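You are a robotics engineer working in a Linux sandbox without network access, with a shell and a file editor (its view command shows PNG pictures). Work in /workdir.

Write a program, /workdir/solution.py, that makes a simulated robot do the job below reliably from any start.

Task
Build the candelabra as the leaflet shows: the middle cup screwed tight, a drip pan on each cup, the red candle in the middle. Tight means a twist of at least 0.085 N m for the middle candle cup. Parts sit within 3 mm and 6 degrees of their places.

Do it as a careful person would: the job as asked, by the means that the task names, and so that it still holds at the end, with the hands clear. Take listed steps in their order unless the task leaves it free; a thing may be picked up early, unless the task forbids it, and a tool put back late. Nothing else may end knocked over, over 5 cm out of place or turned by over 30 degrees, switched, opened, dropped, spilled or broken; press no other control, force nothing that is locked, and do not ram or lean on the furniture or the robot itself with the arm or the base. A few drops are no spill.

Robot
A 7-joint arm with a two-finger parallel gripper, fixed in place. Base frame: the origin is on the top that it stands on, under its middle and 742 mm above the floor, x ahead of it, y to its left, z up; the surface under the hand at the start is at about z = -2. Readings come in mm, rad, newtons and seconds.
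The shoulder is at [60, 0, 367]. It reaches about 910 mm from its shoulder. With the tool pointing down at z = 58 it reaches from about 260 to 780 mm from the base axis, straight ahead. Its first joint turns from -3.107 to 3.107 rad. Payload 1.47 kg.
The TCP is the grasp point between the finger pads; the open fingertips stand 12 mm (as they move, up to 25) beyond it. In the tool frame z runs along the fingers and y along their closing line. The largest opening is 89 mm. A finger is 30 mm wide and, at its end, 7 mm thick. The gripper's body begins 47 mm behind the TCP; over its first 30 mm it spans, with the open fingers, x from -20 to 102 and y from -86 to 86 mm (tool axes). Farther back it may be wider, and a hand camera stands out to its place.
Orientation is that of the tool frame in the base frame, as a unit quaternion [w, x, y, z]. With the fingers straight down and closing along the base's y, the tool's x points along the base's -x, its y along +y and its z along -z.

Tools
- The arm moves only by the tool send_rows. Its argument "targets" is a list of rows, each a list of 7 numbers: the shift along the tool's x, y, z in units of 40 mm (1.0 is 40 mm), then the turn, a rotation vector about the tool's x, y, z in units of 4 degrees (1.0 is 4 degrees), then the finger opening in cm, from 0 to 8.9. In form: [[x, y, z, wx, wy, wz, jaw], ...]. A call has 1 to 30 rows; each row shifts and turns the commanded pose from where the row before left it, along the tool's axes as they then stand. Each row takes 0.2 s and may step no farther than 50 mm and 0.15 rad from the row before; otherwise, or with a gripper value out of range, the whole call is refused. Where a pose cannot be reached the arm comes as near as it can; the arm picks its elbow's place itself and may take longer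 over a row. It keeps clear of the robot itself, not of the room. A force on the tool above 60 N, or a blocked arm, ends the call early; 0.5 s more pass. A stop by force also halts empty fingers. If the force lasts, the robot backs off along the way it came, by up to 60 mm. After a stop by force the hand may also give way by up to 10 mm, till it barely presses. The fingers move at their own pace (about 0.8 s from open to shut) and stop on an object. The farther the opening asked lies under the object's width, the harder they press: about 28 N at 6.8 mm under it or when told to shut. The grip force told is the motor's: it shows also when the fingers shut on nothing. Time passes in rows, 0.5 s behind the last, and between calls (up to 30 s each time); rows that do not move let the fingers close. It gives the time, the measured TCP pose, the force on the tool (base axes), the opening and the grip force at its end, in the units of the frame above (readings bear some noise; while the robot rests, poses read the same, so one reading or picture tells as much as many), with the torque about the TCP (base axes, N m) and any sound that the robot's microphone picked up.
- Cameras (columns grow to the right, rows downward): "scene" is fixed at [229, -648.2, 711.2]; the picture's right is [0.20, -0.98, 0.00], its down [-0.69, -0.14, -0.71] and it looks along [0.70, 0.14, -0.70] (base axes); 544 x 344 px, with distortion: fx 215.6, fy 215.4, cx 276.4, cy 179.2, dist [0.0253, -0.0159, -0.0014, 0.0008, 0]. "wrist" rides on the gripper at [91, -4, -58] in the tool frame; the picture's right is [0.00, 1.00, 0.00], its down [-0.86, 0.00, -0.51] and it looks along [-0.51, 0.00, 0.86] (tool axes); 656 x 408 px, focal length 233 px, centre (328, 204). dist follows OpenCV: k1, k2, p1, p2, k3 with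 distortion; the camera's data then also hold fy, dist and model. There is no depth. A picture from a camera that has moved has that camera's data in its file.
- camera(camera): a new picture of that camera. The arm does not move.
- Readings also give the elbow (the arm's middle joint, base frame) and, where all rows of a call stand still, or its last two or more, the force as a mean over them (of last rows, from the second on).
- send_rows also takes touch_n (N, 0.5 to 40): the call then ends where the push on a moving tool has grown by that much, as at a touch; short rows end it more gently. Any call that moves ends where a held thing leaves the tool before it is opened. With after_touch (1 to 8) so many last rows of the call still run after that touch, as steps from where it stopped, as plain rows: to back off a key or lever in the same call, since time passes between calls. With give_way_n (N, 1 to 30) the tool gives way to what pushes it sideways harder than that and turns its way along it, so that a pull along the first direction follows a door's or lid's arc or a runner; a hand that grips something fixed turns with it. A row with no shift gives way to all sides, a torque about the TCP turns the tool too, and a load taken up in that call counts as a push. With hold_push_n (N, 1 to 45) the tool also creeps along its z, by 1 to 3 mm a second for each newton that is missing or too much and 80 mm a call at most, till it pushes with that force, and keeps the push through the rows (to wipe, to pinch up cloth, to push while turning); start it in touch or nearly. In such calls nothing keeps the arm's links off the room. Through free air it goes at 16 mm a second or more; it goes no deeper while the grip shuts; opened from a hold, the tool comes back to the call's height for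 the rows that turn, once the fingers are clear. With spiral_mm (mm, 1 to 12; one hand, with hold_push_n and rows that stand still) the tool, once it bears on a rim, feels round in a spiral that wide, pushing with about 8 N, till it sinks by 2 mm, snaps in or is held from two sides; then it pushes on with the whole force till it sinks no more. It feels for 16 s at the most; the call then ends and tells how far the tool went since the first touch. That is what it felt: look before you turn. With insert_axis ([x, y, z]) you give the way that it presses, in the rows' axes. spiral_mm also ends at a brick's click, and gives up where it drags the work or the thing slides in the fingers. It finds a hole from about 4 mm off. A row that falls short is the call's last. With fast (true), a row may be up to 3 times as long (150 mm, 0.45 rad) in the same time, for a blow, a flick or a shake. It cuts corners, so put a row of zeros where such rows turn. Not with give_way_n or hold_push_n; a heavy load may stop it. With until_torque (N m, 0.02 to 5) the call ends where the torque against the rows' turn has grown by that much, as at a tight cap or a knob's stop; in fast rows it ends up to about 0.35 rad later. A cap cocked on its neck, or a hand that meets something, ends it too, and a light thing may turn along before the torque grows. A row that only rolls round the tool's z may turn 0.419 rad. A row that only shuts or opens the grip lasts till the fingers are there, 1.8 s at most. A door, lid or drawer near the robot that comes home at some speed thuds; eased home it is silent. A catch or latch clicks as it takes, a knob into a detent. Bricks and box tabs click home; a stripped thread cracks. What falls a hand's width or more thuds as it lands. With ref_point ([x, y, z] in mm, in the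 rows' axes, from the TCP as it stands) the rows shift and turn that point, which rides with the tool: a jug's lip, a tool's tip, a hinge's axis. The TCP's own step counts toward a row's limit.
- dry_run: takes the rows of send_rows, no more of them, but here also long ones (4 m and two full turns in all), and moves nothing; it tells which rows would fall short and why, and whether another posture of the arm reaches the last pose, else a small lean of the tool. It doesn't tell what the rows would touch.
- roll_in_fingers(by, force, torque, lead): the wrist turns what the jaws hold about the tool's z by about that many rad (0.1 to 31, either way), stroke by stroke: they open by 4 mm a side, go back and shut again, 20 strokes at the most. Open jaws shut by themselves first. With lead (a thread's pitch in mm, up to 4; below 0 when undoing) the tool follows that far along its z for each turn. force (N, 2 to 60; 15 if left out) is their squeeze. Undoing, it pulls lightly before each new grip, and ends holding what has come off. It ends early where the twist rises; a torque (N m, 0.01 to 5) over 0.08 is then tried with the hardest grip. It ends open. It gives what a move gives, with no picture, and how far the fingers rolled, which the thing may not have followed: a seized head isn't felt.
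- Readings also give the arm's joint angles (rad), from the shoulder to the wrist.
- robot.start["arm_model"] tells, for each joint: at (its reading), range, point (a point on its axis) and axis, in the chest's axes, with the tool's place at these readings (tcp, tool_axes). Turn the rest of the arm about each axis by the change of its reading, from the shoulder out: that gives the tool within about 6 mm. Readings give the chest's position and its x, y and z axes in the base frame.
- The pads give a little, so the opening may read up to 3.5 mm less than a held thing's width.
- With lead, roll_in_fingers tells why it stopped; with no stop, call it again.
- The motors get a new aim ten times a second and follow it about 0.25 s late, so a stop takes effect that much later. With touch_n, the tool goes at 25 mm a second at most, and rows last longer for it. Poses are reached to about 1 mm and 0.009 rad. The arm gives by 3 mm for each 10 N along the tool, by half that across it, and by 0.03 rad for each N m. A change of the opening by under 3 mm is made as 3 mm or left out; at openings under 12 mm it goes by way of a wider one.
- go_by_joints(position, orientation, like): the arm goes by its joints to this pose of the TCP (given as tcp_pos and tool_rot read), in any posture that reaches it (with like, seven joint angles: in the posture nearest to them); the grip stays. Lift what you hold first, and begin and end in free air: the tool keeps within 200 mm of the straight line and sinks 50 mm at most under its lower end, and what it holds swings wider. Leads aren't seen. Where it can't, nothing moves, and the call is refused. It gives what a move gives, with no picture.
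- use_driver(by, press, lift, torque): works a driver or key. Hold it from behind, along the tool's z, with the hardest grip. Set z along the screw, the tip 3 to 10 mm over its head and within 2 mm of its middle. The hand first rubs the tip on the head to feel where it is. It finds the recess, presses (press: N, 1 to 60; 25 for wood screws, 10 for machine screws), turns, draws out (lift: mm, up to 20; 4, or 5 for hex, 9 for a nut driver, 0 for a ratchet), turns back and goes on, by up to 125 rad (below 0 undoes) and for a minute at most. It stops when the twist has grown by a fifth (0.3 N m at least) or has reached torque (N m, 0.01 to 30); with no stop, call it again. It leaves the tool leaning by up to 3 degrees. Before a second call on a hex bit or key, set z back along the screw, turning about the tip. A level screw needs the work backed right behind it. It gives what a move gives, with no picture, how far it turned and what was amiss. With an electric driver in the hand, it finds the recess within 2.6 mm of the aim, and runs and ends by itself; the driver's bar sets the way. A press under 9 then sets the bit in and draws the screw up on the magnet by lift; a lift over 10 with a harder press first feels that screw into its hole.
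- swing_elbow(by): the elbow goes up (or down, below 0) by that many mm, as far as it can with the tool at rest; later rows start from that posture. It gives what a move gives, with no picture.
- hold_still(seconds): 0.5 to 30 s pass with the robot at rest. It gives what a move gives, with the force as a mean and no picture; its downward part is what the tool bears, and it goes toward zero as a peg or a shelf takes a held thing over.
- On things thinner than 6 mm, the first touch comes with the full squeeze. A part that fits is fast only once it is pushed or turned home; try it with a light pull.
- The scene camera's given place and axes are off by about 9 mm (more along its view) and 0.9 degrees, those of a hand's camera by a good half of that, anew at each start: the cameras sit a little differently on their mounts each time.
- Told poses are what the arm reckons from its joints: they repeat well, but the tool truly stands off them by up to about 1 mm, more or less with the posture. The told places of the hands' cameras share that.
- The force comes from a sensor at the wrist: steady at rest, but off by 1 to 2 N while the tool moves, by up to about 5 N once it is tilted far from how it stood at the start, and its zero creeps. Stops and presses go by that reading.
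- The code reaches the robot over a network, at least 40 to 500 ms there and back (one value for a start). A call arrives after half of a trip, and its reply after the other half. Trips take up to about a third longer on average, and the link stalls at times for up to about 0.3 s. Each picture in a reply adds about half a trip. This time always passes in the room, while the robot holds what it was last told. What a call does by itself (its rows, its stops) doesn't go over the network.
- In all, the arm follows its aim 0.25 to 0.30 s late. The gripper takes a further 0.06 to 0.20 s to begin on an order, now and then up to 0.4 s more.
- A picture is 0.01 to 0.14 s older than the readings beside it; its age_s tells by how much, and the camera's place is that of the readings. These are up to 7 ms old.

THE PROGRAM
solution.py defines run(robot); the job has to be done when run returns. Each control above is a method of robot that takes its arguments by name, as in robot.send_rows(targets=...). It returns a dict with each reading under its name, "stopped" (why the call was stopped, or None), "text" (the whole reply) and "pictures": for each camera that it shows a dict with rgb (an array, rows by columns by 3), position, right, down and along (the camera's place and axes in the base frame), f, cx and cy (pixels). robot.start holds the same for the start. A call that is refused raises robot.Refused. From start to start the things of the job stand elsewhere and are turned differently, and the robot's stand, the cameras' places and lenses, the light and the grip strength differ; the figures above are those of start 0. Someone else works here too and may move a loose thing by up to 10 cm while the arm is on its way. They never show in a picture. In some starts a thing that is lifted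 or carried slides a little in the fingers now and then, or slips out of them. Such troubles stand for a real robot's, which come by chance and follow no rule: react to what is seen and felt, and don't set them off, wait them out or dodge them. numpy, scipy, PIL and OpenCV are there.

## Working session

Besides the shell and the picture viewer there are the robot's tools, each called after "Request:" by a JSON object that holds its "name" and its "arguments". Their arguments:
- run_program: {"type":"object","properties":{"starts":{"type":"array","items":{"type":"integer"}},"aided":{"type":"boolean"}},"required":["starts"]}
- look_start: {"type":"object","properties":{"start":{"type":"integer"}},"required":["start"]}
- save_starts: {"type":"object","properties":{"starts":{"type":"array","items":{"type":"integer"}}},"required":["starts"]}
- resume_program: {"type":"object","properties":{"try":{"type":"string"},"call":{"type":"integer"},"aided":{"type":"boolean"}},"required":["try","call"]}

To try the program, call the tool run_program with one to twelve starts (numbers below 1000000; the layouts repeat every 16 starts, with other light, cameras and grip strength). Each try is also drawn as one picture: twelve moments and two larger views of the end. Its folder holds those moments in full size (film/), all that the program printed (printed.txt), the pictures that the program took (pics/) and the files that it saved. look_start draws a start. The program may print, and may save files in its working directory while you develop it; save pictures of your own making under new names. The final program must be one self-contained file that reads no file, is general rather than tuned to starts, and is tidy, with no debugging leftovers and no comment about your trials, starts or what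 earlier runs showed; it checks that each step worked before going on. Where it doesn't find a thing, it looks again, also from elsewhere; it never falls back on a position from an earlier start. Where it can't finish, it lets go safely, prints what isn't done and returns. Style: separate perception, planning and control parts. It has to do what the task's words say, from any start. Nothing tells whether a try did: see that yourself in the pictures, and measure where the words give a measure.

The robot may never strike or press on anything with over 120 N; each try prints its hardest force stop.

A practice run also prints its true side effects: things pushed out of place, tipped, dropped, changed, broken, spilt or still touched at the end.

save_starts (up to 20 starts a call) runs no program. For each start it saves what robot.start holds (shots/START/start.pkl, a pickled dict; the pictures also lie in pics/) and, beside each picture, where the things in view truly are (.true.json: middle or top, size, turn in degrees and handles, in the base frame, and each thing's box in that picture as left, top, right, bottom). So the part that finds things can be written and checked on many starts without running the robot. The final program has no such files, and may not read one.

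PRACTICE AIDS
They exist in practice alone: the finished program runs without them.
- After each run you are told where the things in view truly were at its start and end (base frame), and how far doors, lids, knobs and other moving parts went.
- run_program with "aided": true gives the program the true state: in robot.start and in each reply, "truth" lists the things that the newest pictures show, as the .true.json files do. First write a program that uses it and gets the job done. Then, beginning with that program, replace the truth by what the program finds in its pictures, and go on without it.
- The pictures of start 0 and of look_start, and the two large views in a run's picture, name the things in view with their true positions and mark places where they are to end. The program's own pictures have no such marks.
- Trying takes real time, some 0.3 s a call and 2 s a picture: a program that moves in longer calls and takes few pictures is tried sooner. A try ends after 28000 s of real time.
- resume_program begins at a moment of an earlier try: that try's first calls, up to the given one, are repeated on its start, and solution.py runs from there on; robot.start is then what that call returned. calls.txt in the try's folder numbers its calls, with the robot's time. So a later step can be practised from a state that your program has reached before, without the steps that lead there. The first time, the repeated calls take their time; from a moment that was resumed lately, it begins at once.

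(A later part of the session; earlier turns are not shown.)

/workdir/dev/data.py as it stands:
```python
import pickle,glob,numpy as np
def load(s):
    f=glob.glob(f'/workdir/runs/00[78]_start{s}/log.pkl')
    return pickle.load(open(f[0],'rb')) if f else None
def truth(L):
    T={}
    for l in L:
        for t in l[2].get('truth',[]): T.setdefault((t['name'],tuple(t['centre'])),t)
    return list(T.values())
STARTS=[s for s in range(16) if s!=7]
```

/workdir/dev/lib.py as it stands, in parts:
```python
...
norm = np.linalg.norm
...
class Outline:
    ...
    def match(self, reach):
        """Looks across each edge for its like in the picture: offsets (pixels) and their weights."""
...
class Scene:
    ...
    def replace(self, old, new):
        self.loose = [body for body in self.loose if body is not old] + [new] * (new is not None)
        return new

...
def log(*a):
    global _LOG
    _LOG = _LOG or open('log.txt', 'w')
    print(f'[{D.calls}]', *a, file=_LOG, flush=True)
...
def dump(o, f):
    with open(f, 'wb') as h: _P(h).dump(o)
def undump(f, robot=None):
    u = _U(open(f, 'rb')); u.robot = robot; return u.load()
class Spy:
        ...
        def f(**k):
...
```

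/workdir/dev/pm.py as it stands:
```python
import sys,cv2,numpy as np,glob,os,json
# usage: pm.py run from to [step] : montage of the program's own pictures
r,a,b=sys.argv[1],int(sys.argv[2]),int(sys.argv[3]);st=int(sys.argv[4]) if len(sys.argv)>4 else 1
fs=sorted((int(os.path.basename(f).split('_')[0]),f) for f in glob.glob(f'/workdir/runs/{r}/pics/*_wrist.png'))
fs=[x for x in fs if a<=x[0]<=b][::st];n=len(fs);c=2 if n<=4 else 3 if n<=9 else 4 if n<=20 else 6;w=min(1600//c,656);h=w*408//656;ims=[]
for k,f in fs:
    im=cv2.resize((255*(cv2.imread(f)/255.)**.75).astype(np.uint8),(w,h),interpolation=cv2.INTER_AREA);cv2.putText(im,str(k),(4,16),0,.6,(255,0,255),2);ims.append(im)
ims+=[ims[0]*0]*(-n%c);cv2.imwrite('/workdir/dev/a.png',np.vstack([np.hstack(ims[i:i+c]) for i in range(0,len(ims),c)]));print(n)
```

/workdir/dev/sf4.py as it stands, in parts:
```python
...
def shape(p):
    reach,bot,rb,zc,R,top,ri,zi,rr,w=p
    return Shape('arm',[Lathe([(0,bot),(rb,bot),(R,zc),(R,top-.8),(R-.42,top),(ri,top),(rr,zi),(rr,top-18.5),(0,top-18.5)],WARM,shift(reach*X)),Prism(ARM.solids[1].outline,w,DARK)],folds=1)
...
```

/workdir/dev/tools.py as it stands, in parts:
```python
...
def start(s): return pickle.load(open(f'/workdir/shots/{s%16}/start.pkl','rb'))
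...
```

View /workdir/dev/a.png

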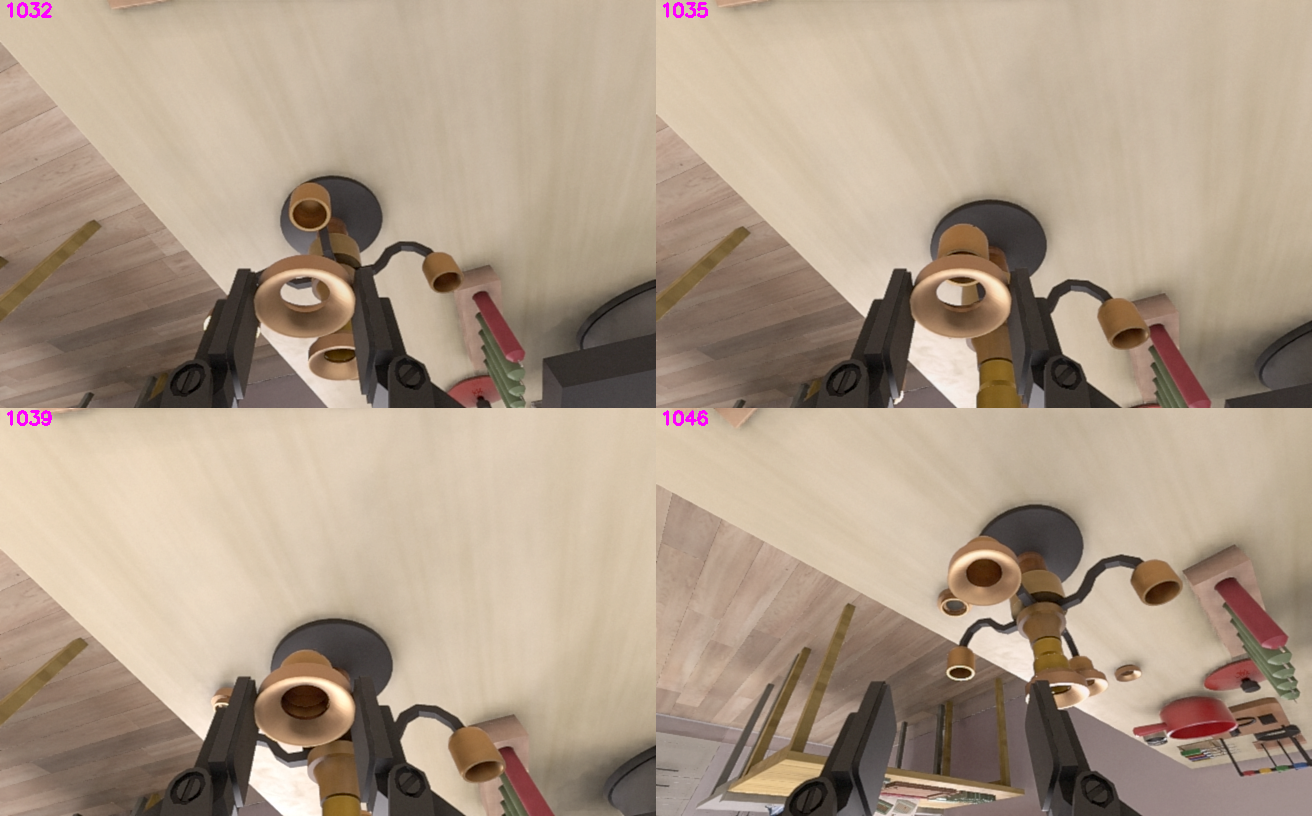

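```bash
cd /workdir/dev && cat > t37.py <<'E'
from tools import *
import glob,os,pickle,re
lib.log=lambda *a:0
out={}
for d in sorted(glob.glob('/workdir/runs/031_*')+glob.glob('/workdir/runs/026_*')+glob.glob('/workdir/runs/025_*')+glob.glob('/workdir/runs/024_*')):
    r=os.path.basename(d);N=len([f for f in os.listdir(d+'/v') if f[0].isdigit()])
    seg={};cur=[]
    for l in open(d+'/log.txt'):
        m=re.match(r'\[\d+\] view (\d+)',l)
        if m: seg[int(m[1])]=cur;cur=[]
        else: cur.append(l.rstrip())
    first=min([n for n in seg if any('advance [drip pan' in l for l in seg[n])],default=N)
    rows=[]
    for n in range(first,N):
        v,S,h,T=undump(f'{d}/v/{n}.pkl');rows.append((n,h.part.shape.name if h else None,T,seg.get(n,[]),v.tool))
    out[r]=rows
pickle.dump(out,open('pans.pkl','wb'))
E
timeout 550 python3 t37.py; cat > t38.py <<'E'
import pickle,numpy as np,collections
out=pickle.load(open('pans.pkl','rb'));norm=np.linalg.norm
cnt=collections.Counter();ev=collections.Counter()
for r,rows in out.items():
    for (n0,h0,T0,_,_),(n,h,T,seg,tool) in zip(rows,rows[1:]):
        f0=[t for t in T0 if 'foot' in t['name']];f1=[t for t in T if 'foot' in t['name']]
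        p0=[t for t in T0 if 'pan' in t['name']];p1=[t for t in T if 'pan' in t['name']]
        if not f0 or not f1 or len(p0)!=len(p1): continue
        kind=('lower ' if any('] lower' in l for l in seg) else 'release ' if any('] release' in l for l in seg) else 'other ')+str(h0)
        for a,b in zip(p0,p1):
            c=np.array(a['centre'])
            if c[2]>100 and norm((c-f0[0]['centre'])[:2])<115 and not (h0=='drip pan' and norm((c-tool[:3,3])[:2])<45 and 'release' not in kind):
                cnt[kind]+=1;dy=(b['yaw']-a['yaw']+180)%360-180;dp=norm(c-b['centre'])
                if (abs(dy)>=3 or dp>2.5) and not (kind.startswith('release') and dp<4 and abs(dy)<8):
                    ev[kind]+=1;print(r,n,kind,'dyaw',dy,'dp',round(dp,1),'r',round(norm((c-f0[0]['centre'])[:2])),'dist',round(norm((c-tool[:3,3])[:2])),[l.split('] ',1)[1][:60] for l in seg if '] lower' in l][:1])
print({k:(ev[k],cnt[k]) for k in cnt})
E
python3 t38.py | cut -c1-400 | tail -60
```

```text
024_start10 133 other drip pan dyaw -56.0 dp 91.1 r 1 dist 92 []
024_start10 134 other drip pan dyaw 148.0 dp 175.6 r 85 dist 182 []
024_start10 135 other drip pan dyaw 122.0 dp 122.4 r 91 dist 126 []
024_start10 136 other drip pan dyaw 4.0 dp 91.7 r 85 dist 87 []
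024_start12 142 other drip pan dyaw 119.0 dp 146.5 r 79 dist 155 []
024_start12 143 other drip pan dyaw 90.0 dp 99.4 r 69 dist 104 []
024_start12 144 other drip pan dyaw -10.0 dp 82.7 r 70 dist 69 []
024_start2 133 other drip pan dyaw 19.0 dp 103.7 r 4 dist 106 []
024_start2 134 other drip pan dyaw -92.0 dp 186.9 r 103 dist 194 []
024_start2 135 other drip pan dyaw -147.0 dp 132.0 r 85 dist 138 []
024_start5 207 other drip pan dyaw -66.0 dp 81.0 r 2 dist 73 []
024_start5 208 other drip pan dyaw 147.0 dp 119.3 r 68 dist 125 []
024_start5 209 other drip pan dyaw 61.0 dp 90.6 r 52 dist 96 []
024_start5 210 other drip pan dyaw 0.0 dp 74.0 r 55 dist 56 []
024_start5 262 lower green candle dyaw -1.0 dp 4.6 r 87 dist 7 ['lower  -> 11.87 at 1.5 N dev=[-0.92  0.95] rel=[85.45  0.19]']
024_start5 262 lower green candle dyaw -1.0 dp 4.6 r 87 dist 178 ['lower  -> 11.87 at 1.5 N dev=[-0.92  0.95] rel=[85.45  0.19]']
024_start5 263 release green candle dyaw 1.0 dp 5.1 r 89 dist 52 []
024_start5 263 release green candle dyaw -31.0 dp 4.6 r 86 dist 166 []
024_start8 146 other drip pan dyaw 27.0 dp 81.1 r 102 dist 63 []
024_start8 147 other drip pan dyaw -117.0 dp 200.9 r 107 dist 207 []
024_start8 148 other drip pan dyaw -94.0 dp 134.3 r 94 dist 141 []
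024_start8 149 other drip pan dyaw 19.0 dp 94.2 r 95 dist 94 []
024_start8 211 lower green candle dyaw 1.0 dp 2.8 r 97 dist 3 ['lower  -> 15.35 at 1.5 N dev=[-0.29 -0.56] rel=[-68.71 -69.7']
024_start9 138 other drip pan dyaw 66.0 dp 109.3 r 0 dist 107 []
024_start9 139 other drip pan dyaw -94.0 dp 163.8 r 99 dist 170 []
024_start9 140 other drip pan dyaw -147.0 dp 89.5 r 66 dist 96 []
024_start9 141 other drip pan dyaw -2.0 dp 98.1 r 85 dist 84 []
025_start1 219 lower green candle dyaw 43.0 dp 2.4 r 89 dist 11 ['lower  -> 13.30 at 1.5 N dev=[-0.36 -0.02] rel=[43.41 75.22]']
025_start22 198 lower green candle dyaw -1.0 dp 3.2 r 92 dist 180 ['lower  -> 2.00 at 1.5 N dev=[0.5  0.69] rel=[ 0.02 89.81]']
025_start23 211 lower green candle dyaw 0.0 dp 3.0 r 93 dist 1 ['lower  -> 15.07 at 1.5 N dev=[ 1.11 -0.3 ] rel=[46.28 79.95]']
025_start23 211 lower green candle dyaw 0.0 dp 3.0 r 94 dist 132 ['lower  -> 15.07 at 1.5 N dev=[ 1.11 -0.3 ] rel=[46.28 79.95]']
025_start24 196 other None dyaw 148.0 dp 202.1 r 96 dist 40 []
025_start30 246 release red candle dyaw -10.0 dp 1.4 r 103 dist 64 []
026_start17 181 lower green candle dyaw 2.0 dp 2.8 r 87 dist 1 ['lower  -> 14.61 at 1.5 N dev=[-0.19 -0.69] rel=[-86.99  -0.4']
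026_start17 201 lower green candle dyaw 1.0 dp 3.6 r 87 dist 3 ['lower  -> 12.87 at 1.5 N dev=[-0.22  0.65] rel=[-43.23 -74.7']
026_start17 201 lower green candle dyaw 0.0 dp 3.2 r 88 dist 176 ['lower  -> 12.87 at 1.5 N dev=[-0.22  0.65] rel=[-43.23 -74.7']
026_start24 197 lower green candle dyaw 0.0 dp 4.6 r 98 dist 2 ['lower  -> 16.05 at 1.5 N dev=[ 0.4  -0.61] rel=[ 69.64 -68.8']
026_start24 197 lower green candle dyaw 0.0 dp 4.6 r 99 dist 199 ['lower  -> 16.05 at 1.5 N dev=[ 0.4  -0.61] rel=[ 69.64 -68.8']
026_start24 197 lower green candle dyaw 0.0 dp 3.0 r 96 dist 142 ['lower  -> 16.05 at 1.5 N dev=[ 0.4  -0.61] rel=[ 69.64 -68.8']
026_start26 187 lower drip pan dyaw 24.0 dp 1.4 r 94 dist 136 ['lower  -> -1.46 at 1.5 N dev=[ 0.02 -0.64] rel=[-91.09 -23.9']
026_start26 218 lower green candle dyaw 1.0 dp 3.2 r 94 dist 2 ['lower  -> 17.60 at 1.5 N dev=[ 0.32 -0.77] rel=[-93.58  -0.1']
026_start27 212 lower green candle dyaw 2.0 dp 5.1 r 92 dist 7 ['lower  -> 18.69 at 1.5 N dev=[ 0.45 -0.9 ] rel=[-87.64 -23.9']
031_start33 228 lower green candle dyaw 0.0 dp 2.8 r 87 dist 10 ['lower  -> -0.64 at 1.5 N dev=[-1.09 -1.06] rel=[ -0.98 -88.9']
031_start34 227 lower green candle dyaw 0.0 dp 4.5 r 89 dist 177 ['lower  -> 8.92 at 1.5 N dev=[0.07 0.24] rel=[-75.01 -42.12]']
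031_start34 227 lower green candle dyaw -1.0 dp 3.7 r 86 dist 1 ['lower  -> 8.92 at 1.5 N dev=[0.07 0.24] rel=[-75.01 -42.12]']
031_start34 228 release green candle dyaw 0.0 dp 4.5 r 87 dist 167 []
031_start34 257 lower green candle dyaw -1.0 dp 3.2 r 89 dist 6 ['lower  -> 13.60 at 1.5 N dev=[0.57 0.57] rel=[-21.22  84.65]']
031_start39 207 lower green candle dyaw -1.0 dp 3.3 r 95 dist 1 ['lower  -> 15.29 at 1.5 N dev=[0.72 0.14] rel=[ 0.23 92.79]']
031_start39 217 lower green candle dyaw 1.0 dp 3.6 r 92 dist 3 ['lower  -> 15.42 at 1.5 N dev=[-0.2   1.02] rel=[92.31  0.4 ]']
031_start39 217 lower green candle dyaw 0.0 dp 2.8 r 93 dist 135 ['lower  -> 15.42 at 1.5 N dev=[-0.2   1.02] rel=[92.31  0.4 ]']
031_start39 217 lower green candle dyaw 0.0 dp 3.6 r 94 dist 189 ['lower  -> 15.42 at 1.5 N dev=[-0.2   1.02] rel=[92.31  0.4 ]']
031_start39 218 release green candle dyaw 0.0 dp 5.1 r 92 dist 222 []
031_start46 157 lower drip pan dyaw -107.0 dp 173.9 r 1 dist 103 ['lower  -> -1.79 at 1.5 N dev=[0.   0.44] rel=[ 87.08 -48.59]']
031_start46 187 lower drip pan dyaw -16.0 dp 1.0 r 100 dist 202 ['lower  -> -1.33 at 1.5 N dev=[-0.19 -0.64] rel=[87.61 51.19]']
031_start46 237 lower red candle dyaw -13.0 dp 1.0 r 99 dist 99 ['lower  -> 18.34 at 1.5 N dev=[ 0.57 -0.19] rel=[ 0.2  -0.11]']
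{'other drip pan': (22, 752), 'release drip pan': (0, 517), 'other None': (1, 8550), 'lower drip pan': (3, 382), 'other green candle': (0, 1313), 'lower green candle': (23, 679), 'release green candle': (4, 642), 'other red candle': (0, 332), 'lower red candle': (1, 173), 'release red candle': (1, 166)}
```

```bash
cd /workdir; python3 dev/pm.py 032_start54 745 1000
```

```text
58
```

View /workdir/dev/a.png

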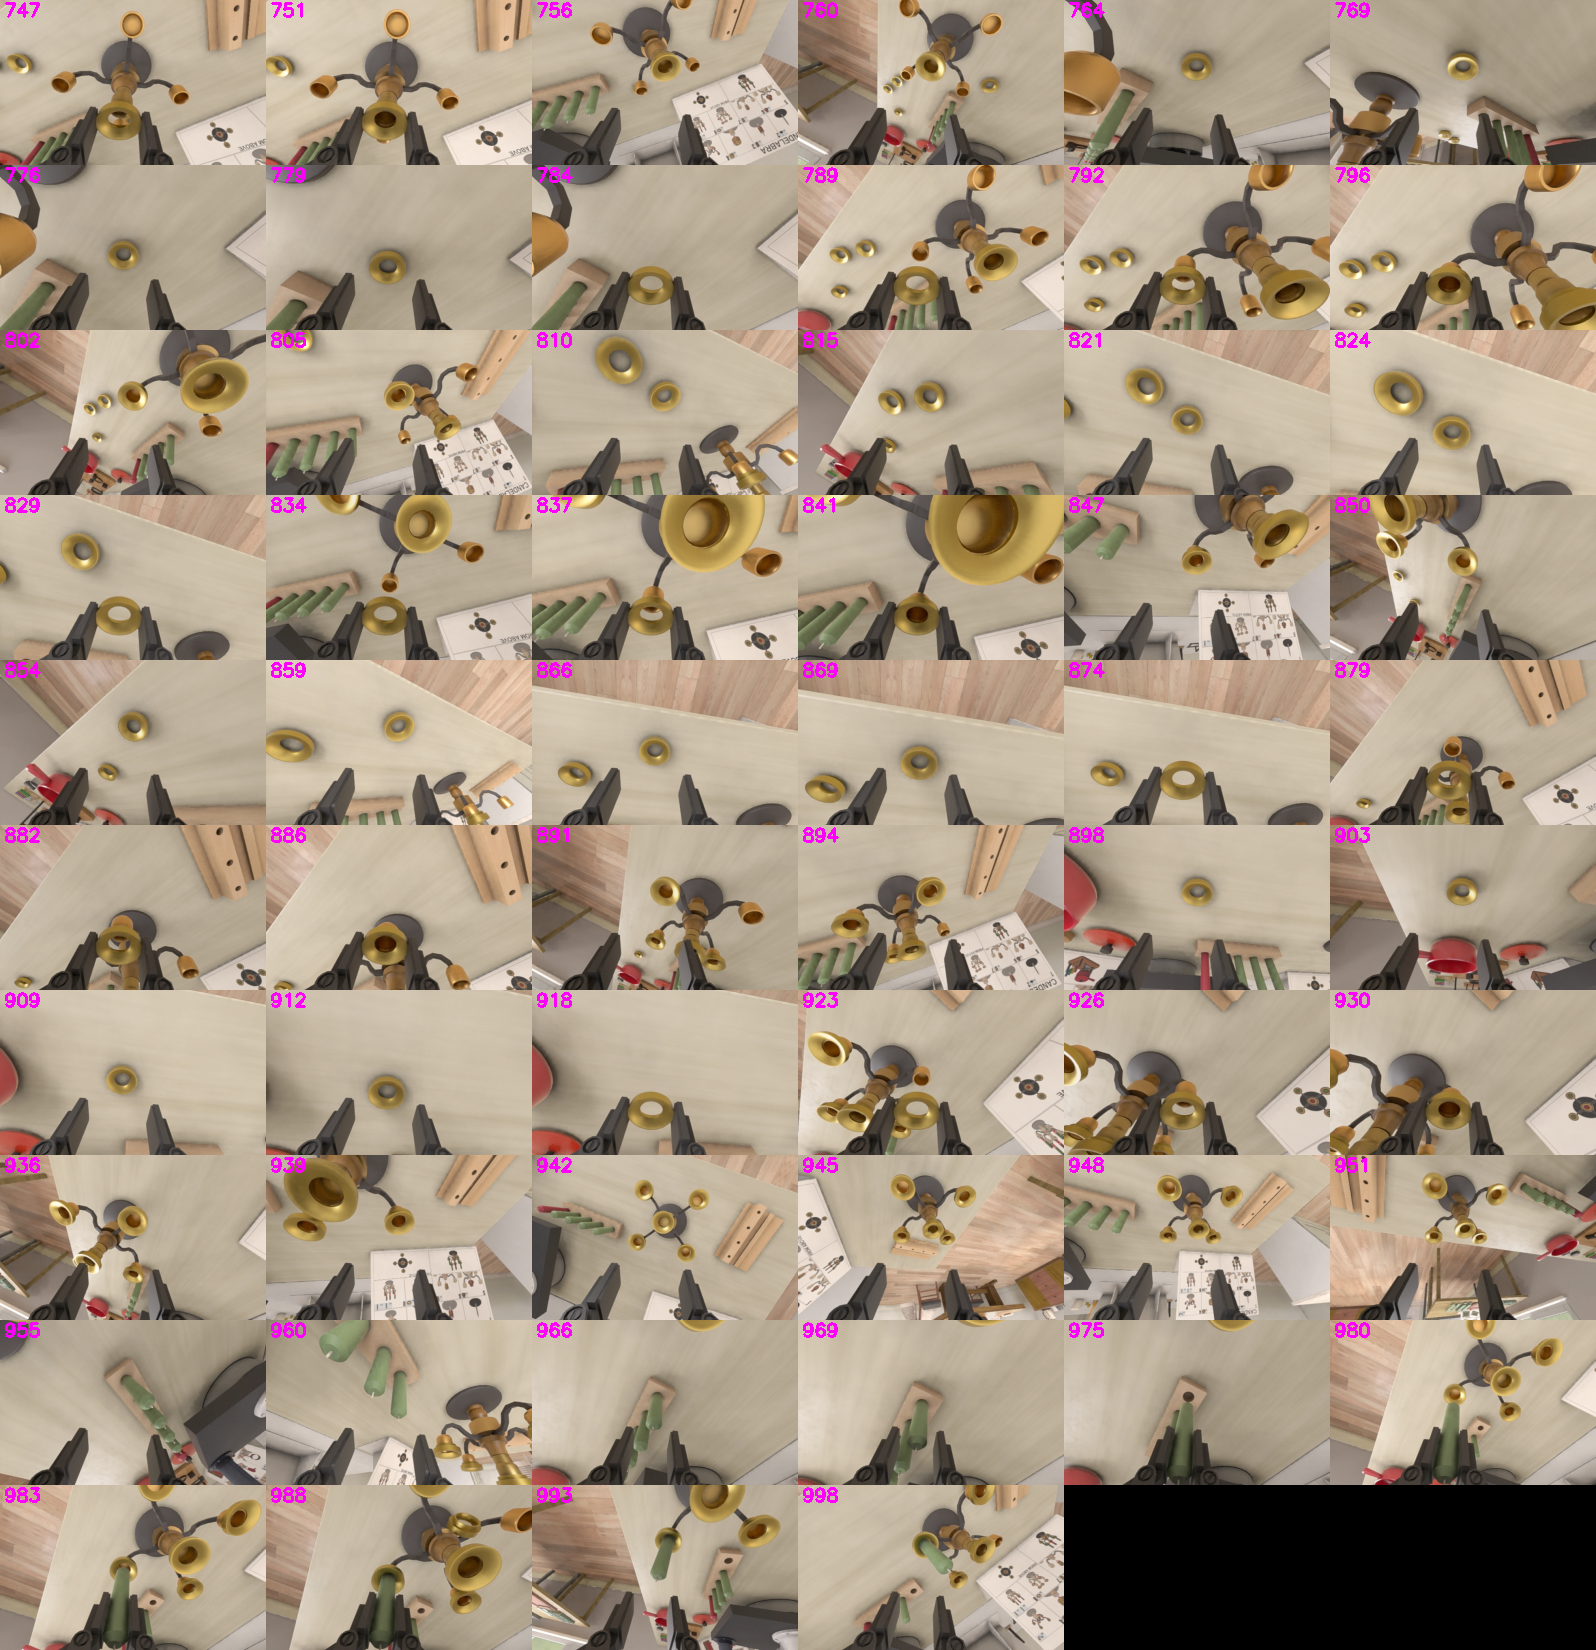

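```bash
cd /workdir && cat > dev/p2c.py <<'E'
import sys,glob,os
r=sys.argv[1];fs=sorted(int(os.path.basename(f).split('_')[0]) for f in glob.glob(f'/workdir/runs/{r}/pics/*_wrist.png'))
cs=[l.split() for l in open(f'/workdir/runs/{r}/calls.txt') if 'camera' in l];fs=fs[len(fs)-len(cs):]
for p in sys.argv[2:]: print(p,cs[fs.index(int(p))])
d=0
for f,c in zip(fs,cs):
    if f-int(c[0])!=d: d=f-int(c[0]);print(f'({f}:{d})',end='')
print()
E
python3 dev/p2c.py 032_start54 926 983; python3 dev/p2c.py 032_start53 1035;python3 dev/p2c.py 032_start51; cp solution.py dev/final_032.py
cat > solution.py <<'E'
import numpy as np
def run(robot):
    f=open('log.txt','w')
    def pans():
        T=robot.camera(camera='wrist')['truth']
        return np.array([[*t['centre'],t['yaw'],t['tilt']] for t in T if 'pan' in t['name'] or 'foot' in t['name']])
    jaw=(robot.start['gripper_width']-9)/10
    prev=pans();print(prev.tolist(),file=f)
    def note(tag,r):
        nonlocal prev
        p=pans()
        d=(p-prev) if p.shape==prev.shape else p
        print(tag,'t',r['clock'],'z',r['tcp_pos'][2],'F',r['ft_force'],[x.astype(int).tolist() if x.any() else 0 for x in d],file=f,flush=True);prev=p
    for k in range(48):
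        force=(1.5,1.5,4,0.8)[k%4]
        r=robot.send_rows(targets=[[0,0,(8 if k==0 else 0.6)/40,0,0,0,jaw]]+[[0,0,0.6/40,0,0,0,jaw]]*29,touch_n=force)
        r=robot.hold_still(seconds=0.5);note(f'down{force}',r)
        r=robot.hold_still(seconds=3);note('wait',r)
        r=robot.send_rows(targets=[[0,0,-1/40,0,0,0,jaw]]*5);note('up',r)
E
```

```text
926 ['868', '1665.3', 's', 'camera']
983 ['924', '1748.6', 's', 'camera']
(7:1)(14:2)(21:3)(28:4)(32:5)(39:6)(43:7)(53:9)(60:10)(64:11)(70:12)(77:14)(82:15)(86:16)(93:17)(97:18)(107:19)(117:20)(124:21)(133:22)(142:23)(149:24)(156:25)(165:26)(171:27)(183:28)(199:29)(205:30)(222:31)(237:32)(257:33)(269:34)(283:35)(306:36)(318:37)(332:38)(353:39)(375:40)(394:41)(424:42)(448:43)(472:44)(497:45)(527:46)(556:47)(589:48)(616:49)(656:50)(681:53)(717:54)(760:55)(810:56)(866:57)(918:58)(975:59)(1036:60)(1087:61)(1144:62)(1209:63)(1272:64)(1345:65)
1035 ['968', '2179.5', 's', 'camera']
(8:1)(12:2)(16:3)(23:4)(27:5)(31:6)(35:7)(39:8)(43:9)(47:10)(51:11)(56:12)(60:13)(64:14)(70:15)(77:17)(83:18)(88:19)(94:20)(102:22)(111:23)(117:24)(129:26)(136:27)(145:28)(152:29)(159:30)(166:31)(175:32)(189:33)(196:34)(212:35)(222:36)(233:37)(248:38)(258:39)(276:40)(285:41)(294:43)(308:44)(320:45)(344:46)(359:47)(385:48)(405:49)(425:50)(443:51)(464:52)(490:53)(521:54)(545:55)(574:56)(607:57)(641:58)(673:59)(712:60)(751:61)(787:62)(835:64)(879:65)(928:66)(987:67)(1046:68)(1112:69)(1166:70)(1227:82)(1250:85)(1271:95)(1314:107)
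(7:1)(14:2)(21:3)(28:4)(32:5)(39:6)(43:7)(52:9)(56:10)(64:11)(70:12)(78:14)(85:16)(91:17)(98:18)(107:19)(117:22)(128:24)(135:25)(149:28)(161:29)(168:30)(181:31)(191:32)(203:33)(214:34)(232:35)(251:36)(265:37)(275:38)(295:39)(310:40)(331:41)(346:42)(363:43)(389:44)(413:45)(428:46)(456:47)(479:48)(518:49)(558:50)(589:51)(621:52)(653:53)(662:55)(683:56)(721:59)(765:60)(810:61)(861:62)(915:63)(971:64)(1032:65)(1078:66)(1120:67)(1178:68)(1220:69)(1264:70)(1330:71)(1379:72)(1433:73)(1498:74)(1559:75)(1637:76)(1728:77)(1841:78)(1948:79)
```

```bash
cd /workdir && sed -i "s/robot.start\['gripper_width'\]/robot.hold_still(seconds=0.5)['gripper_width']/" solution.py
```

```text
(no output)
```

Request:
{"name": "resume_program", "arguments": {"try": "032_start54", "call": 868, "aided": true}}

```text
start 54: the program ran to its end; ended at 2125 s after 338 calls; force stops 0; side effects: candle pan2 is still touched; picture: runs/033_start54/film.png
truly, at the start (base frame, mm): candelabra foot middle [457.0, 360.0, 66.0], turned 69.0 degrees; wooden column middle [573.0, 207.0, 20.0], turned 180.0 degrees; brass hub middle [491.0, 519.0, 14.0], turned -1.0 degrees; candle arm middle [728.0, 519.0, 30.0], turned -176.0 degrees; candle arm middle [730.0, 412.0, 39.0], turned 169.0 degrees; candle arm middle [600.0, 374.0, 30.0], turned -97.0 degrees; candle arm middle [719.0, 230.0, 30.0], turned -1.0 degrees; flanged wooden collar middle [266.0, 353.0, 14.0], turned 72.0 degrees; drip pan middle [336.0, 469.0, 7.0], turned -176.0 degrees; green candle middle [192.0, 260.0, 58.0], turned 1.0 degrees; drip pan middle [247.0, 473.0, 7.0], turned -156.0 degrees; green candle middle [148.0, 261.0, 58.0], turned -159.0 degrees; drip pan middle [58.0, 445.0, 7.0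], turned -152.0 degrees; green candle middle [236.0, 259.0, 58.0], turned 174.0 degrees; drip pan middle [387.0, 194.0, 7.0], turned -18.0 degrees; green candle middle [281.0, 258.0, 58.0], turned -29.0 degrees
truly, at the end (base frame, mm): candelabra foot middle [457.0, 351.0, 66.0], turned 54.0 degrees; wooden column middle [457.0, 351.0, 35.0], turned 45.0 degrees; brass hub middle [457.0, 351.0, 70.0], turned -36.0 degrees; candle arm middle [491.0, 398.0, 87.0], turned 54.0 degrees; candle arm middle [409.0, 385.0, 87.0], turned 144.0 degrees; candle arm middle [504.0, 317.0, 85.0], turned -36.0 degrees; candle arm middle [423.0, 303.0, 85.0], turned -126.0 degrees; flanged wooden collar middle [457.0, 351.0, 106.0], turned 8.0 degrees; drip pan middle [457.0, 351.0, 158.0], turned -166.0 degrees; green candle middle [192.0, 260.0, 58.0], turned 1.0 degrees; drip pan middle [405.0, 276.0, 115.0], turned 175.0 degrees; green candle middle [148.0, 261.0, 58.0], turned -159.0 degrees; drip pan middle [531.0, 298.0, 120.0], turned 141.0 degrees; green candle middle [236.0, 259.0, 58.0], turned 174.0 degrees; drip pan middle [384.0, 402.0, 119.0], turned -8.0 degrees; green candle middle [281.0, 258.0, 58.0], turned -29.0 degrees
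```

```bash
cd /workdir && head -26 runs/033_start54/log.txt | sed 's/, /,/g' | cut -c1-170; python3 - <<'E'
import ast
for i,l in enumerate(open('/workdir/runs/033_start54/log.txt').read().split('\n')[1:-1]):
    d=ast.literal_eval(l[l.index('] [')+2:])
    if any(x and max(map(abs,x))>=3 for j,x in enumerate(d) if j!=3): print(i,l.replace(', ',','))
E
```

```text
[[457.0,351.0,66.0,54.0,0.0],[457.0,351.0,158.0,134.0,0.0],[404.0,277.0,115.0,175.0,2.0],[532.0,297.0,132.0,141.0,3.0],[384.0,403.0,118.0,-9.0,1.0]]
down1.5 t 1671.9 z 138.3 F [-0.4,-0.4,0.4] [0,0,[1,0,0,0,0],[-1,0,-17,0,0],[0,0,1,1,0]]
wait t 1675.6 z 138.2 F [-0.2,-0.3,0.3] [0,0,0,0,0]
up t 1677.3 z 143.5 F [-0.3,-0.2,-0.4] [0,0,0,[0,0,5,0,0],0]
down1.5 t 1681.5 z 138.0 F [-0.6,-0.3,0.6] [0,0,0,[0,0,-5,0,0],0]
wait t 1685.2 z 138.0 F [-0.6,-0.4,0.7] [0,0,0,0,0]
up t 1686.9 z 143.3 F [-0.3,-0.3,-0.4] [0,0,0,[0,0,5,0,0],0]
down4 t 1691.3 z 138.0 F [-0.5,-0.2,0.8] [0,0,0,[1,0,-5,0,0],0]
wait t 1695.0 z 138.0 F [-0.6,-0.3,1.1] [0,0,0,0,0]
up t 1696.8 z 142.7 F [-0.4,-0.3,-0.4] [0,0,0,[-1,0,4,0,0],0]
down0.8 t 1700.6 z 138.1 F [0.0,-0.3,0.2] [0,0,0,[0,0,-4,0,0],0]
wait t 1704.3 z 138.1 F [-0.6,-0.4,0.4] [0,[-1,0,0,0,0],0,0,0]
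up t 1706.0 z 143.4 F [-0.3,-0.5,-0.4] [0,0,0,[1,0,5,0,0],[0,0,0,-1,0]]
down1.5 t 1710.1 z 138.1 F [-0.8,-0.4,0.8] [0,0,0,[0,1,-5,0,0],[0,0,0,1,0]]
wait t 1713.8 z 138.1 F [-0.7,-0.5,0.7] [0,0,0,0,0]
up t 1715.5 z 143.1 F [-0.4,-0.4,-0.4] [0,0,0,[-1,-1,5,0,0],0]
down1.5 t 1719.7 z 138.3 F [-0.5,-0.6,0.6] [0,0,0,[0,1,-5,0,0],[0,0,0,-1,0]]
wait t 1723.3 z 138.3 F [-0.4,-0.1,0.6] [0,0,0,0,0]
up t 1725.1 z 142.9 F [-0.4,-0.3,-0.3] [0,0,0,[0,0,5,0,0],0]
down4 t 1729.5 z 138.0 F [-0.5,-0.3,1.1] [0,0,0,[1,0,-5,0,0],[0,0,0,1,0]]
wait t 1733.2 z 138.0 F [-0.5,-0.3,1.1] [0,0,0,0,0]
up t 1734.9 z 142.4 F [-0.4,-0.6,-0.4] [0,0,0,[-1,-1,4,0,0],0]
down0.8 t 1738.5 z 138.4 F [-0.3,-0.4,0.1] [0,0,0,[0,0,-4,0,0],[0,0,0,-1,0]]
wait t 1742.2 z 138.4 F [-0.1,-0.5,0.0] [0,0,0,0,0]
up t 1743.9 z 143.4 F [-0.3,-0.2,-0.2] [0,0,0,[1,0,5,0,0],[0,0,0,1,0]]
down1.5 t 1748.0 z 138.1 F [-0.4,-0.4,0.6] [0,0,0,[0,0,-5,0,0],0]
141 down0.8 t 2119.7 z 138.1 F [-0.7,0.1,0.4] [0,[0,0,1,-317,2],0,[-1,0,-5,0,0],0]
142 wait t 2123.4 z 138.0 F [-0.6,-0.3,0.5] [0,[1,0,-1,14,-2],0,0,0]
```

```bash
cd /workdir && cat > solution.py <<'E'
import numpy as np
def run(robot):
    f=open('log.txt','w')
    def pans():
        T=robot.camera(camera='wrist')['truth']
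        return np.array([[*t['centre'],t['yaw'],t['tilt']] for t in T if 'pan' in t['name'] or 'foot' in t['name']])
    jaw=(robot.hold_still(seconds=0.5)['gripper_width']-9)/10
    row=lambda d:[0,0,d/40,0,0,0,jaw]
    r=robot.send_rows(targets=[row(8)]+[row(.6)]*29,touch_n=1.5);z0=r['tcp_pos'][2]
    r=robot.send_rows(targets=[row(-5)])
    prev=pans();print(prev.tolist(),file=f)
    for k in range(90):
        mode='BCD'[k%3]
        for i in range(10):
            if mode=='D':
                n=int((r['tcp_pos'][2]-z0-1.3)/0.6);r=robot.send_rows(targets=[row(.6)]*max(n,1),touch_n=1.5)
            else: r=robot.send_rows(targets=[row(.6)]*20,touch_n=1.5)
            if mode!='C': r=robot.hold_still(seconds=0.5)
            z=r['tcp_pos'][2]
            r=robot.send_rows(targets=[row(z-z0-5)])
        p=pans();d=(p-prev) if p.shape==prev.shape else p
        print(mode,'t',r['clock'],'z',z,'F',r['tcp_pos'],[x.astype(int).tolist() if x.any() else 0 for x in d],file=f,flush=True);prev=p
E
```

```text
(no output)
```

Request:
{"name": "resume_program", "arguments": {"try": "032_start54", "call": 868, "aided": true}}

```text
start 54: the program ran to its end; ended at 5999 s after 2494 calls; force stops 0; side effects: candle pan2 is still touched; picture: runs/034_start54/film.png
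truly, at the start (base frame, mm): candelabra foot middle [457.0, 360.0, 66.0], turned 69.0 degrees; wooden column middle [573.0, 207.0, 20.0], turned 180.0 degrees; brass hub middle [491.0, 519.0, 14.0], turned -1.0 degrees; candle arm middle [728.0, 519.0, 30.0], turned -176.0 degrees; candle arm middle [730.0, 412.0, 39.0], turned 169.0 degrees; candle arm middle [600.0, 374.0, 30.0], turned -97.0 degrees; candle arm middle [719.0, 230.0, 30.0], turned -1.0 degrees; flanged wooden collar middle [266.0, 353.0, 14.0], turned 72.0 degrees; drip pan middle [336.0, 469.0, 7.0], turned -176.0 degrees; green candle middle [192.0, 260.0, 58.0], turned 1.0 degrees; drip pan middle [247.0, 473.0, 7.0], turned -156.0 degrees; green candle middle [148.0, 261.0, 58.0], turned -159.0 degrees; drip pan middle [58.0, 445.0, 7.0], turned -152.0 degrees; green candle middle [236.0, 259.0, 58.0], turned 174.0 degrees; drip pan middle [387.0, 194.0, 7.0], turned -18.0 degrees; green candle middle [281.0, 258.0, 58.0], turned -29.0 degrees
truly, at the end (base frame, mm): candelabra foot middle [453.0, 352.0, 66.0], turned 51.0 degrees; wooden column middle [452.0, 352.0, 35.0], turned 38.0 degrees; brass hub middle [453.0, 352.0, 70.0], turned -39.0 degrees; candle arm middle [489.0, 397.0, 87.0], turned 51.0 degrees; candle arm middle [407.0, 388.0, 87.0], turned 141.0 degrees; candle arm middle [498.0, 315.0, 85.0], turned -39.0 degrees; candle arm middle [416.0, 306.0, 85.0], turned -129.0 degrees; flanged wooden collar middle [452.0, 352.0, 106.0], turned -1.0 degrees; drip pan middle [452.0, 353.0, 158.0], turned 153.0 degrees; green candle middle [192.0, 260.0, 58.0], turned 1.0 degrees; drip pan middle [397.0, 280.0, 115.0], turned 171.0 degrees; green candle middle [148.0,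 261.0, 58.0], turned -159.0 degrees; drip pan middle [530.0, 296.0, 127.0], turned 126.0 degrees; green candle middle [236.0, 259.0, 58.0], turned 174.0 degrees; drip pan middle [381.0, 407.0, 119.0], turned -8.0 degrees; green candle middle [281.0, 258.0, 58.0], turned -29.0 degrees
```

```bash
cd /workdir; f=$(ls -d runs/03[4-9]_start54 | tail -1)/log.txt; tail -3 $f | sed 's/, /,/g' | cut -c1-170; python3 - $f <<'E'
import ast,sys
for i,l in enumerate(open(sys.argv[1]).read().split('\n')[1:-1]):
    d=ast.literal_eval(l[l.index('] [')+2:])
    if any(x and max(map(abs,x))>=3 for j,x in enumerate(d) if j!=3): print(i,l.replace(', ',','))
E
```

```text
B t 5908.5 z 131.5 F [532.2,296.2,143.5] [0,0,0,[0,0,1,0,0],0]
C t 5962.8 z 131.1 F [532.4,296.1,142.6] [0,0,0,[1,0,-1,0,1],0]
D t 5999.1 z 140.0 F [532.8,296.5,143.2] [0,0,0,[0,0,1,0,0],0]
6 B t 1956.1 z 138.0 F [532.1,296.3,143.3] [0,[0,0,0,21,0],0,[0,0,1,0,0],0]
27 B t 2797.3 z 135.3 F [531.9,296.2,143.2] [[-4,3,0,-1,0],[-5,3,0,-1,0],[-7,5,0,-3,0],[-2,-1,6,-5,28],[-4,5,0,2,0]]
```

```bash
cd /workdir && cp dev/final_032.py solution.py; awk 'NR>1030{printf "%s:%s ", int($2), substr($4,1,1)}' runs/032_start53/calls.txt; echo; python3 - <<'E'
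import glob,json,os
fs=sorted((int(os.path.basename(f).split('_')[0]),f) for f in glob.glob('/workdir/runs/032_start53/pics/*_wrist.json'))
for k,f in fs:
    if k>1085:
        j=json.load(open(f));print(k,[round(x) for x in j['position']],[round(x,2) for x in j['along']],end=' | ')
E
python3 dev/pm.py 032_start53 1105 1400
```

```text
2297:g 2299:h 2299:c 2301:g 2303:h 2303:c 2306:g 2309:g 2310:h 2311:c 2316:g 2317:h 2318:c 2320:g 2324:g 2326:s 2327:h 2327:c 2329:g 2332:g 2334:s 2335:h 2336:c 2338:g 2340:h 2340:c 2343:g 2344:s 2345:h 2346:c 2347:g 2349:g 2350:s 2352:h 2352:c 2354:g 2358:g 2359:h 2360:c 2367:g 2368:s 2370:h 2370:c 2383:g 2386:g 2388:s 2390:h 2390:c 2392:g 2396:g 2397:h 2397:c 2400:g 2401:s 2403:h 2403:c 2405:g 2409:g 2411:s 2412:h 2412:c 2438:g 2442:g 2444:s 2445:h 2445:c 2447:g 2451:g 2453:s 2454:h 2455:c 2456:g 2463:g 2464:h 2465:c 2466:g 2471:g 2474:s 2475:h 2476:c 2499:g 2502:g 2504:g 2505:h 2506:c 2508:g 2509:h 2510:c 2513:g 2514:h 2514:c 2516:g 2518:h 2518:c 2521:g 2522:h 2523:c 2525:g 2526:h 2526:c 2529:g 2531:h 2531:c 2538:s 2546:s 2573:s 2575:s 2577:s 2579:s 2581:g 2583:g 2586:g 2588:g 2590:h 2590:c 2593:g 2594:h 2595:c 2597:g 2598:h 2598:c 2601:g 2603:h 2603:c 2605:g 2606:h 2607:c 2609:g 2611:h 2611:c 2613:g 2615:g 2621:s 2623:h 2623:c 2628:s 2654:s 2655:s 2658:s 2660:s 2663:g 2665:g 2667:g 2669:g 2670:h 2671:c 2673:g 2674:h 2675:c 2677:g 2679:h 2679:c 2681:g 2683:h 2683:c 2686:g 2687:h 2688:c 2690:g 2691:h 2691:c 2694:g 2696:h 2696:c 2703:s 2711:s 2718:s 2744:s 2745:s 2747:s 2749:s 2752:g 2754:g 2756:g 2759:g 2760:h 2761:c 2763:g 2764:h 2764:c 2767:g 2769:h 2769:c 2771:g 2772:h 2773:c 2775:g 2776:h 2777:c 2779:g 2780:h 2781:c 2783:g 2788:s 2793:s 2800:s 2833:s 2835:s 2837:s 2839:s 
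1090 [460, 290, 239] [-0.66, 0.04, -0.75] | 1094 [350, 395, 235] [0.11, -0.68, -0.72] | 1098 [412, 368, 367] [-0.23, 0.03, -0.97] | 1101 [295, 518, 314] [0.42, -0.61, -0.67] | 1104 [486, 523, 311] [-0.45, -0.61, -0.65] | 1108 [269, 297, 314] [0.61, 0.42, -0.67] | 1112 [336, 412, 232] [0.58, 0.47, -0.67] | 1117 [344, 552, 231] [0.46, -0.59, -0.67] | 1122 [500, 452, 234] [-0.71, 0.16, -0.68] | 1125 [463, 564, 230] [-0.4, -0.64, -0.65] | 1129 [556, 477, 237] [-0.65, -0.08, -0.75] | 1134 [339, 620, 231] [0.23, -0.65, -0.73] | 1138 [294, 450, 254] [0.49, 0.24, -0.84] | 1142 [478, 338, 231] [-0.23, 0.66, -0.72] | 1147 [83, 336, 230] [-0.67, 0.17, -0.72] | 1151 [-33, 466, 253] [-0.07, -0.54, -0.84] | 1155 [54, 462, 225] [-0.53, -0.5, -0.69] | 1160 [-35, 310, 275] [-0.04, 0.29, -0.96] | 1166 [66, 378, 237] [-0.33, -0.57, -0.75] | 1171 [100, 204, 245] [-0.48, 0.36, -0.8] | 1175 [-57, 257, 279] [0.15, 0.17, -0.97] | 1180 [139, 324, 219] [-0.7, -0.28, -0.66] | 1185 [460, -289, 472] [-0.26, 0.25, -0.93] | 1188 [556, -34, 472] [-0.35, -0.14, -0.93] | 1191 [533, 146, 472] [-0.36, -0.05, -0.93] | 1194 [384, 376, 472] [-0.09, -0.36, -0.93] | 1197 [224, 467, 472] [-0.17, -0.32, -0.93] | 1200 [-48, 485, 472] [0.23, -0.29, -0.93] | 1203 [-216, 410, 473] [0.15, -0.33, -0.93] | 1227 [491, -243, 472] [-0.29, 0.22, -0.93] | 1230 [557, 20, 472] [-0.33, -0.18, -0.93] | 1233 [513, 199, 472] [-0.35, -0.09, -0.93] | 1236 [340, 411, 473] [-0.05, -0.37, -0.93] | 1239 [170, 482, 472] [-0.13, -0.34, -0.93] | 1242 [-102, 470, 472] [0.26, -0.26, -0.93] | 1250 [-264, 376, 471] [0.2, -0.31, -0.93] | 1271 [448, -308, 472] [-0.25, 0.26, -0.93] | 1274 [554, -57, 472] [-0.35, -0.13, -0.93] | 1277 [539, 126, 472] [-0.36, -0.04, -0.93] | 1280 [401, 362, 472] [-0.11, -0.36, -0.93] | 1283 [245, 459, 472] [-0.19, -0.31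, -0.93] | 1286 [-26, 489, 472] [0.22, -0.3, -0.93] | 1289 [-198, 422, 472] [0.14, -0.33, -0.93] | 1314 [520, -180, 472] [-0.31, 0.18, -0.93] | 1317 [548, 91, 472] [-0.3, -0.22, -0.93] | 1320 [480, 261, 472] [-0.33, -0.14, -0.93] | 1323 [280, 445, 472] [-0.01, -0.37, -0.93] | 1326 [102, 493, 472] [-0.08, -0.36, -0.93] | 1329 [-167, 442, 472] [0.3, -0.23, -0.93] | 44
```

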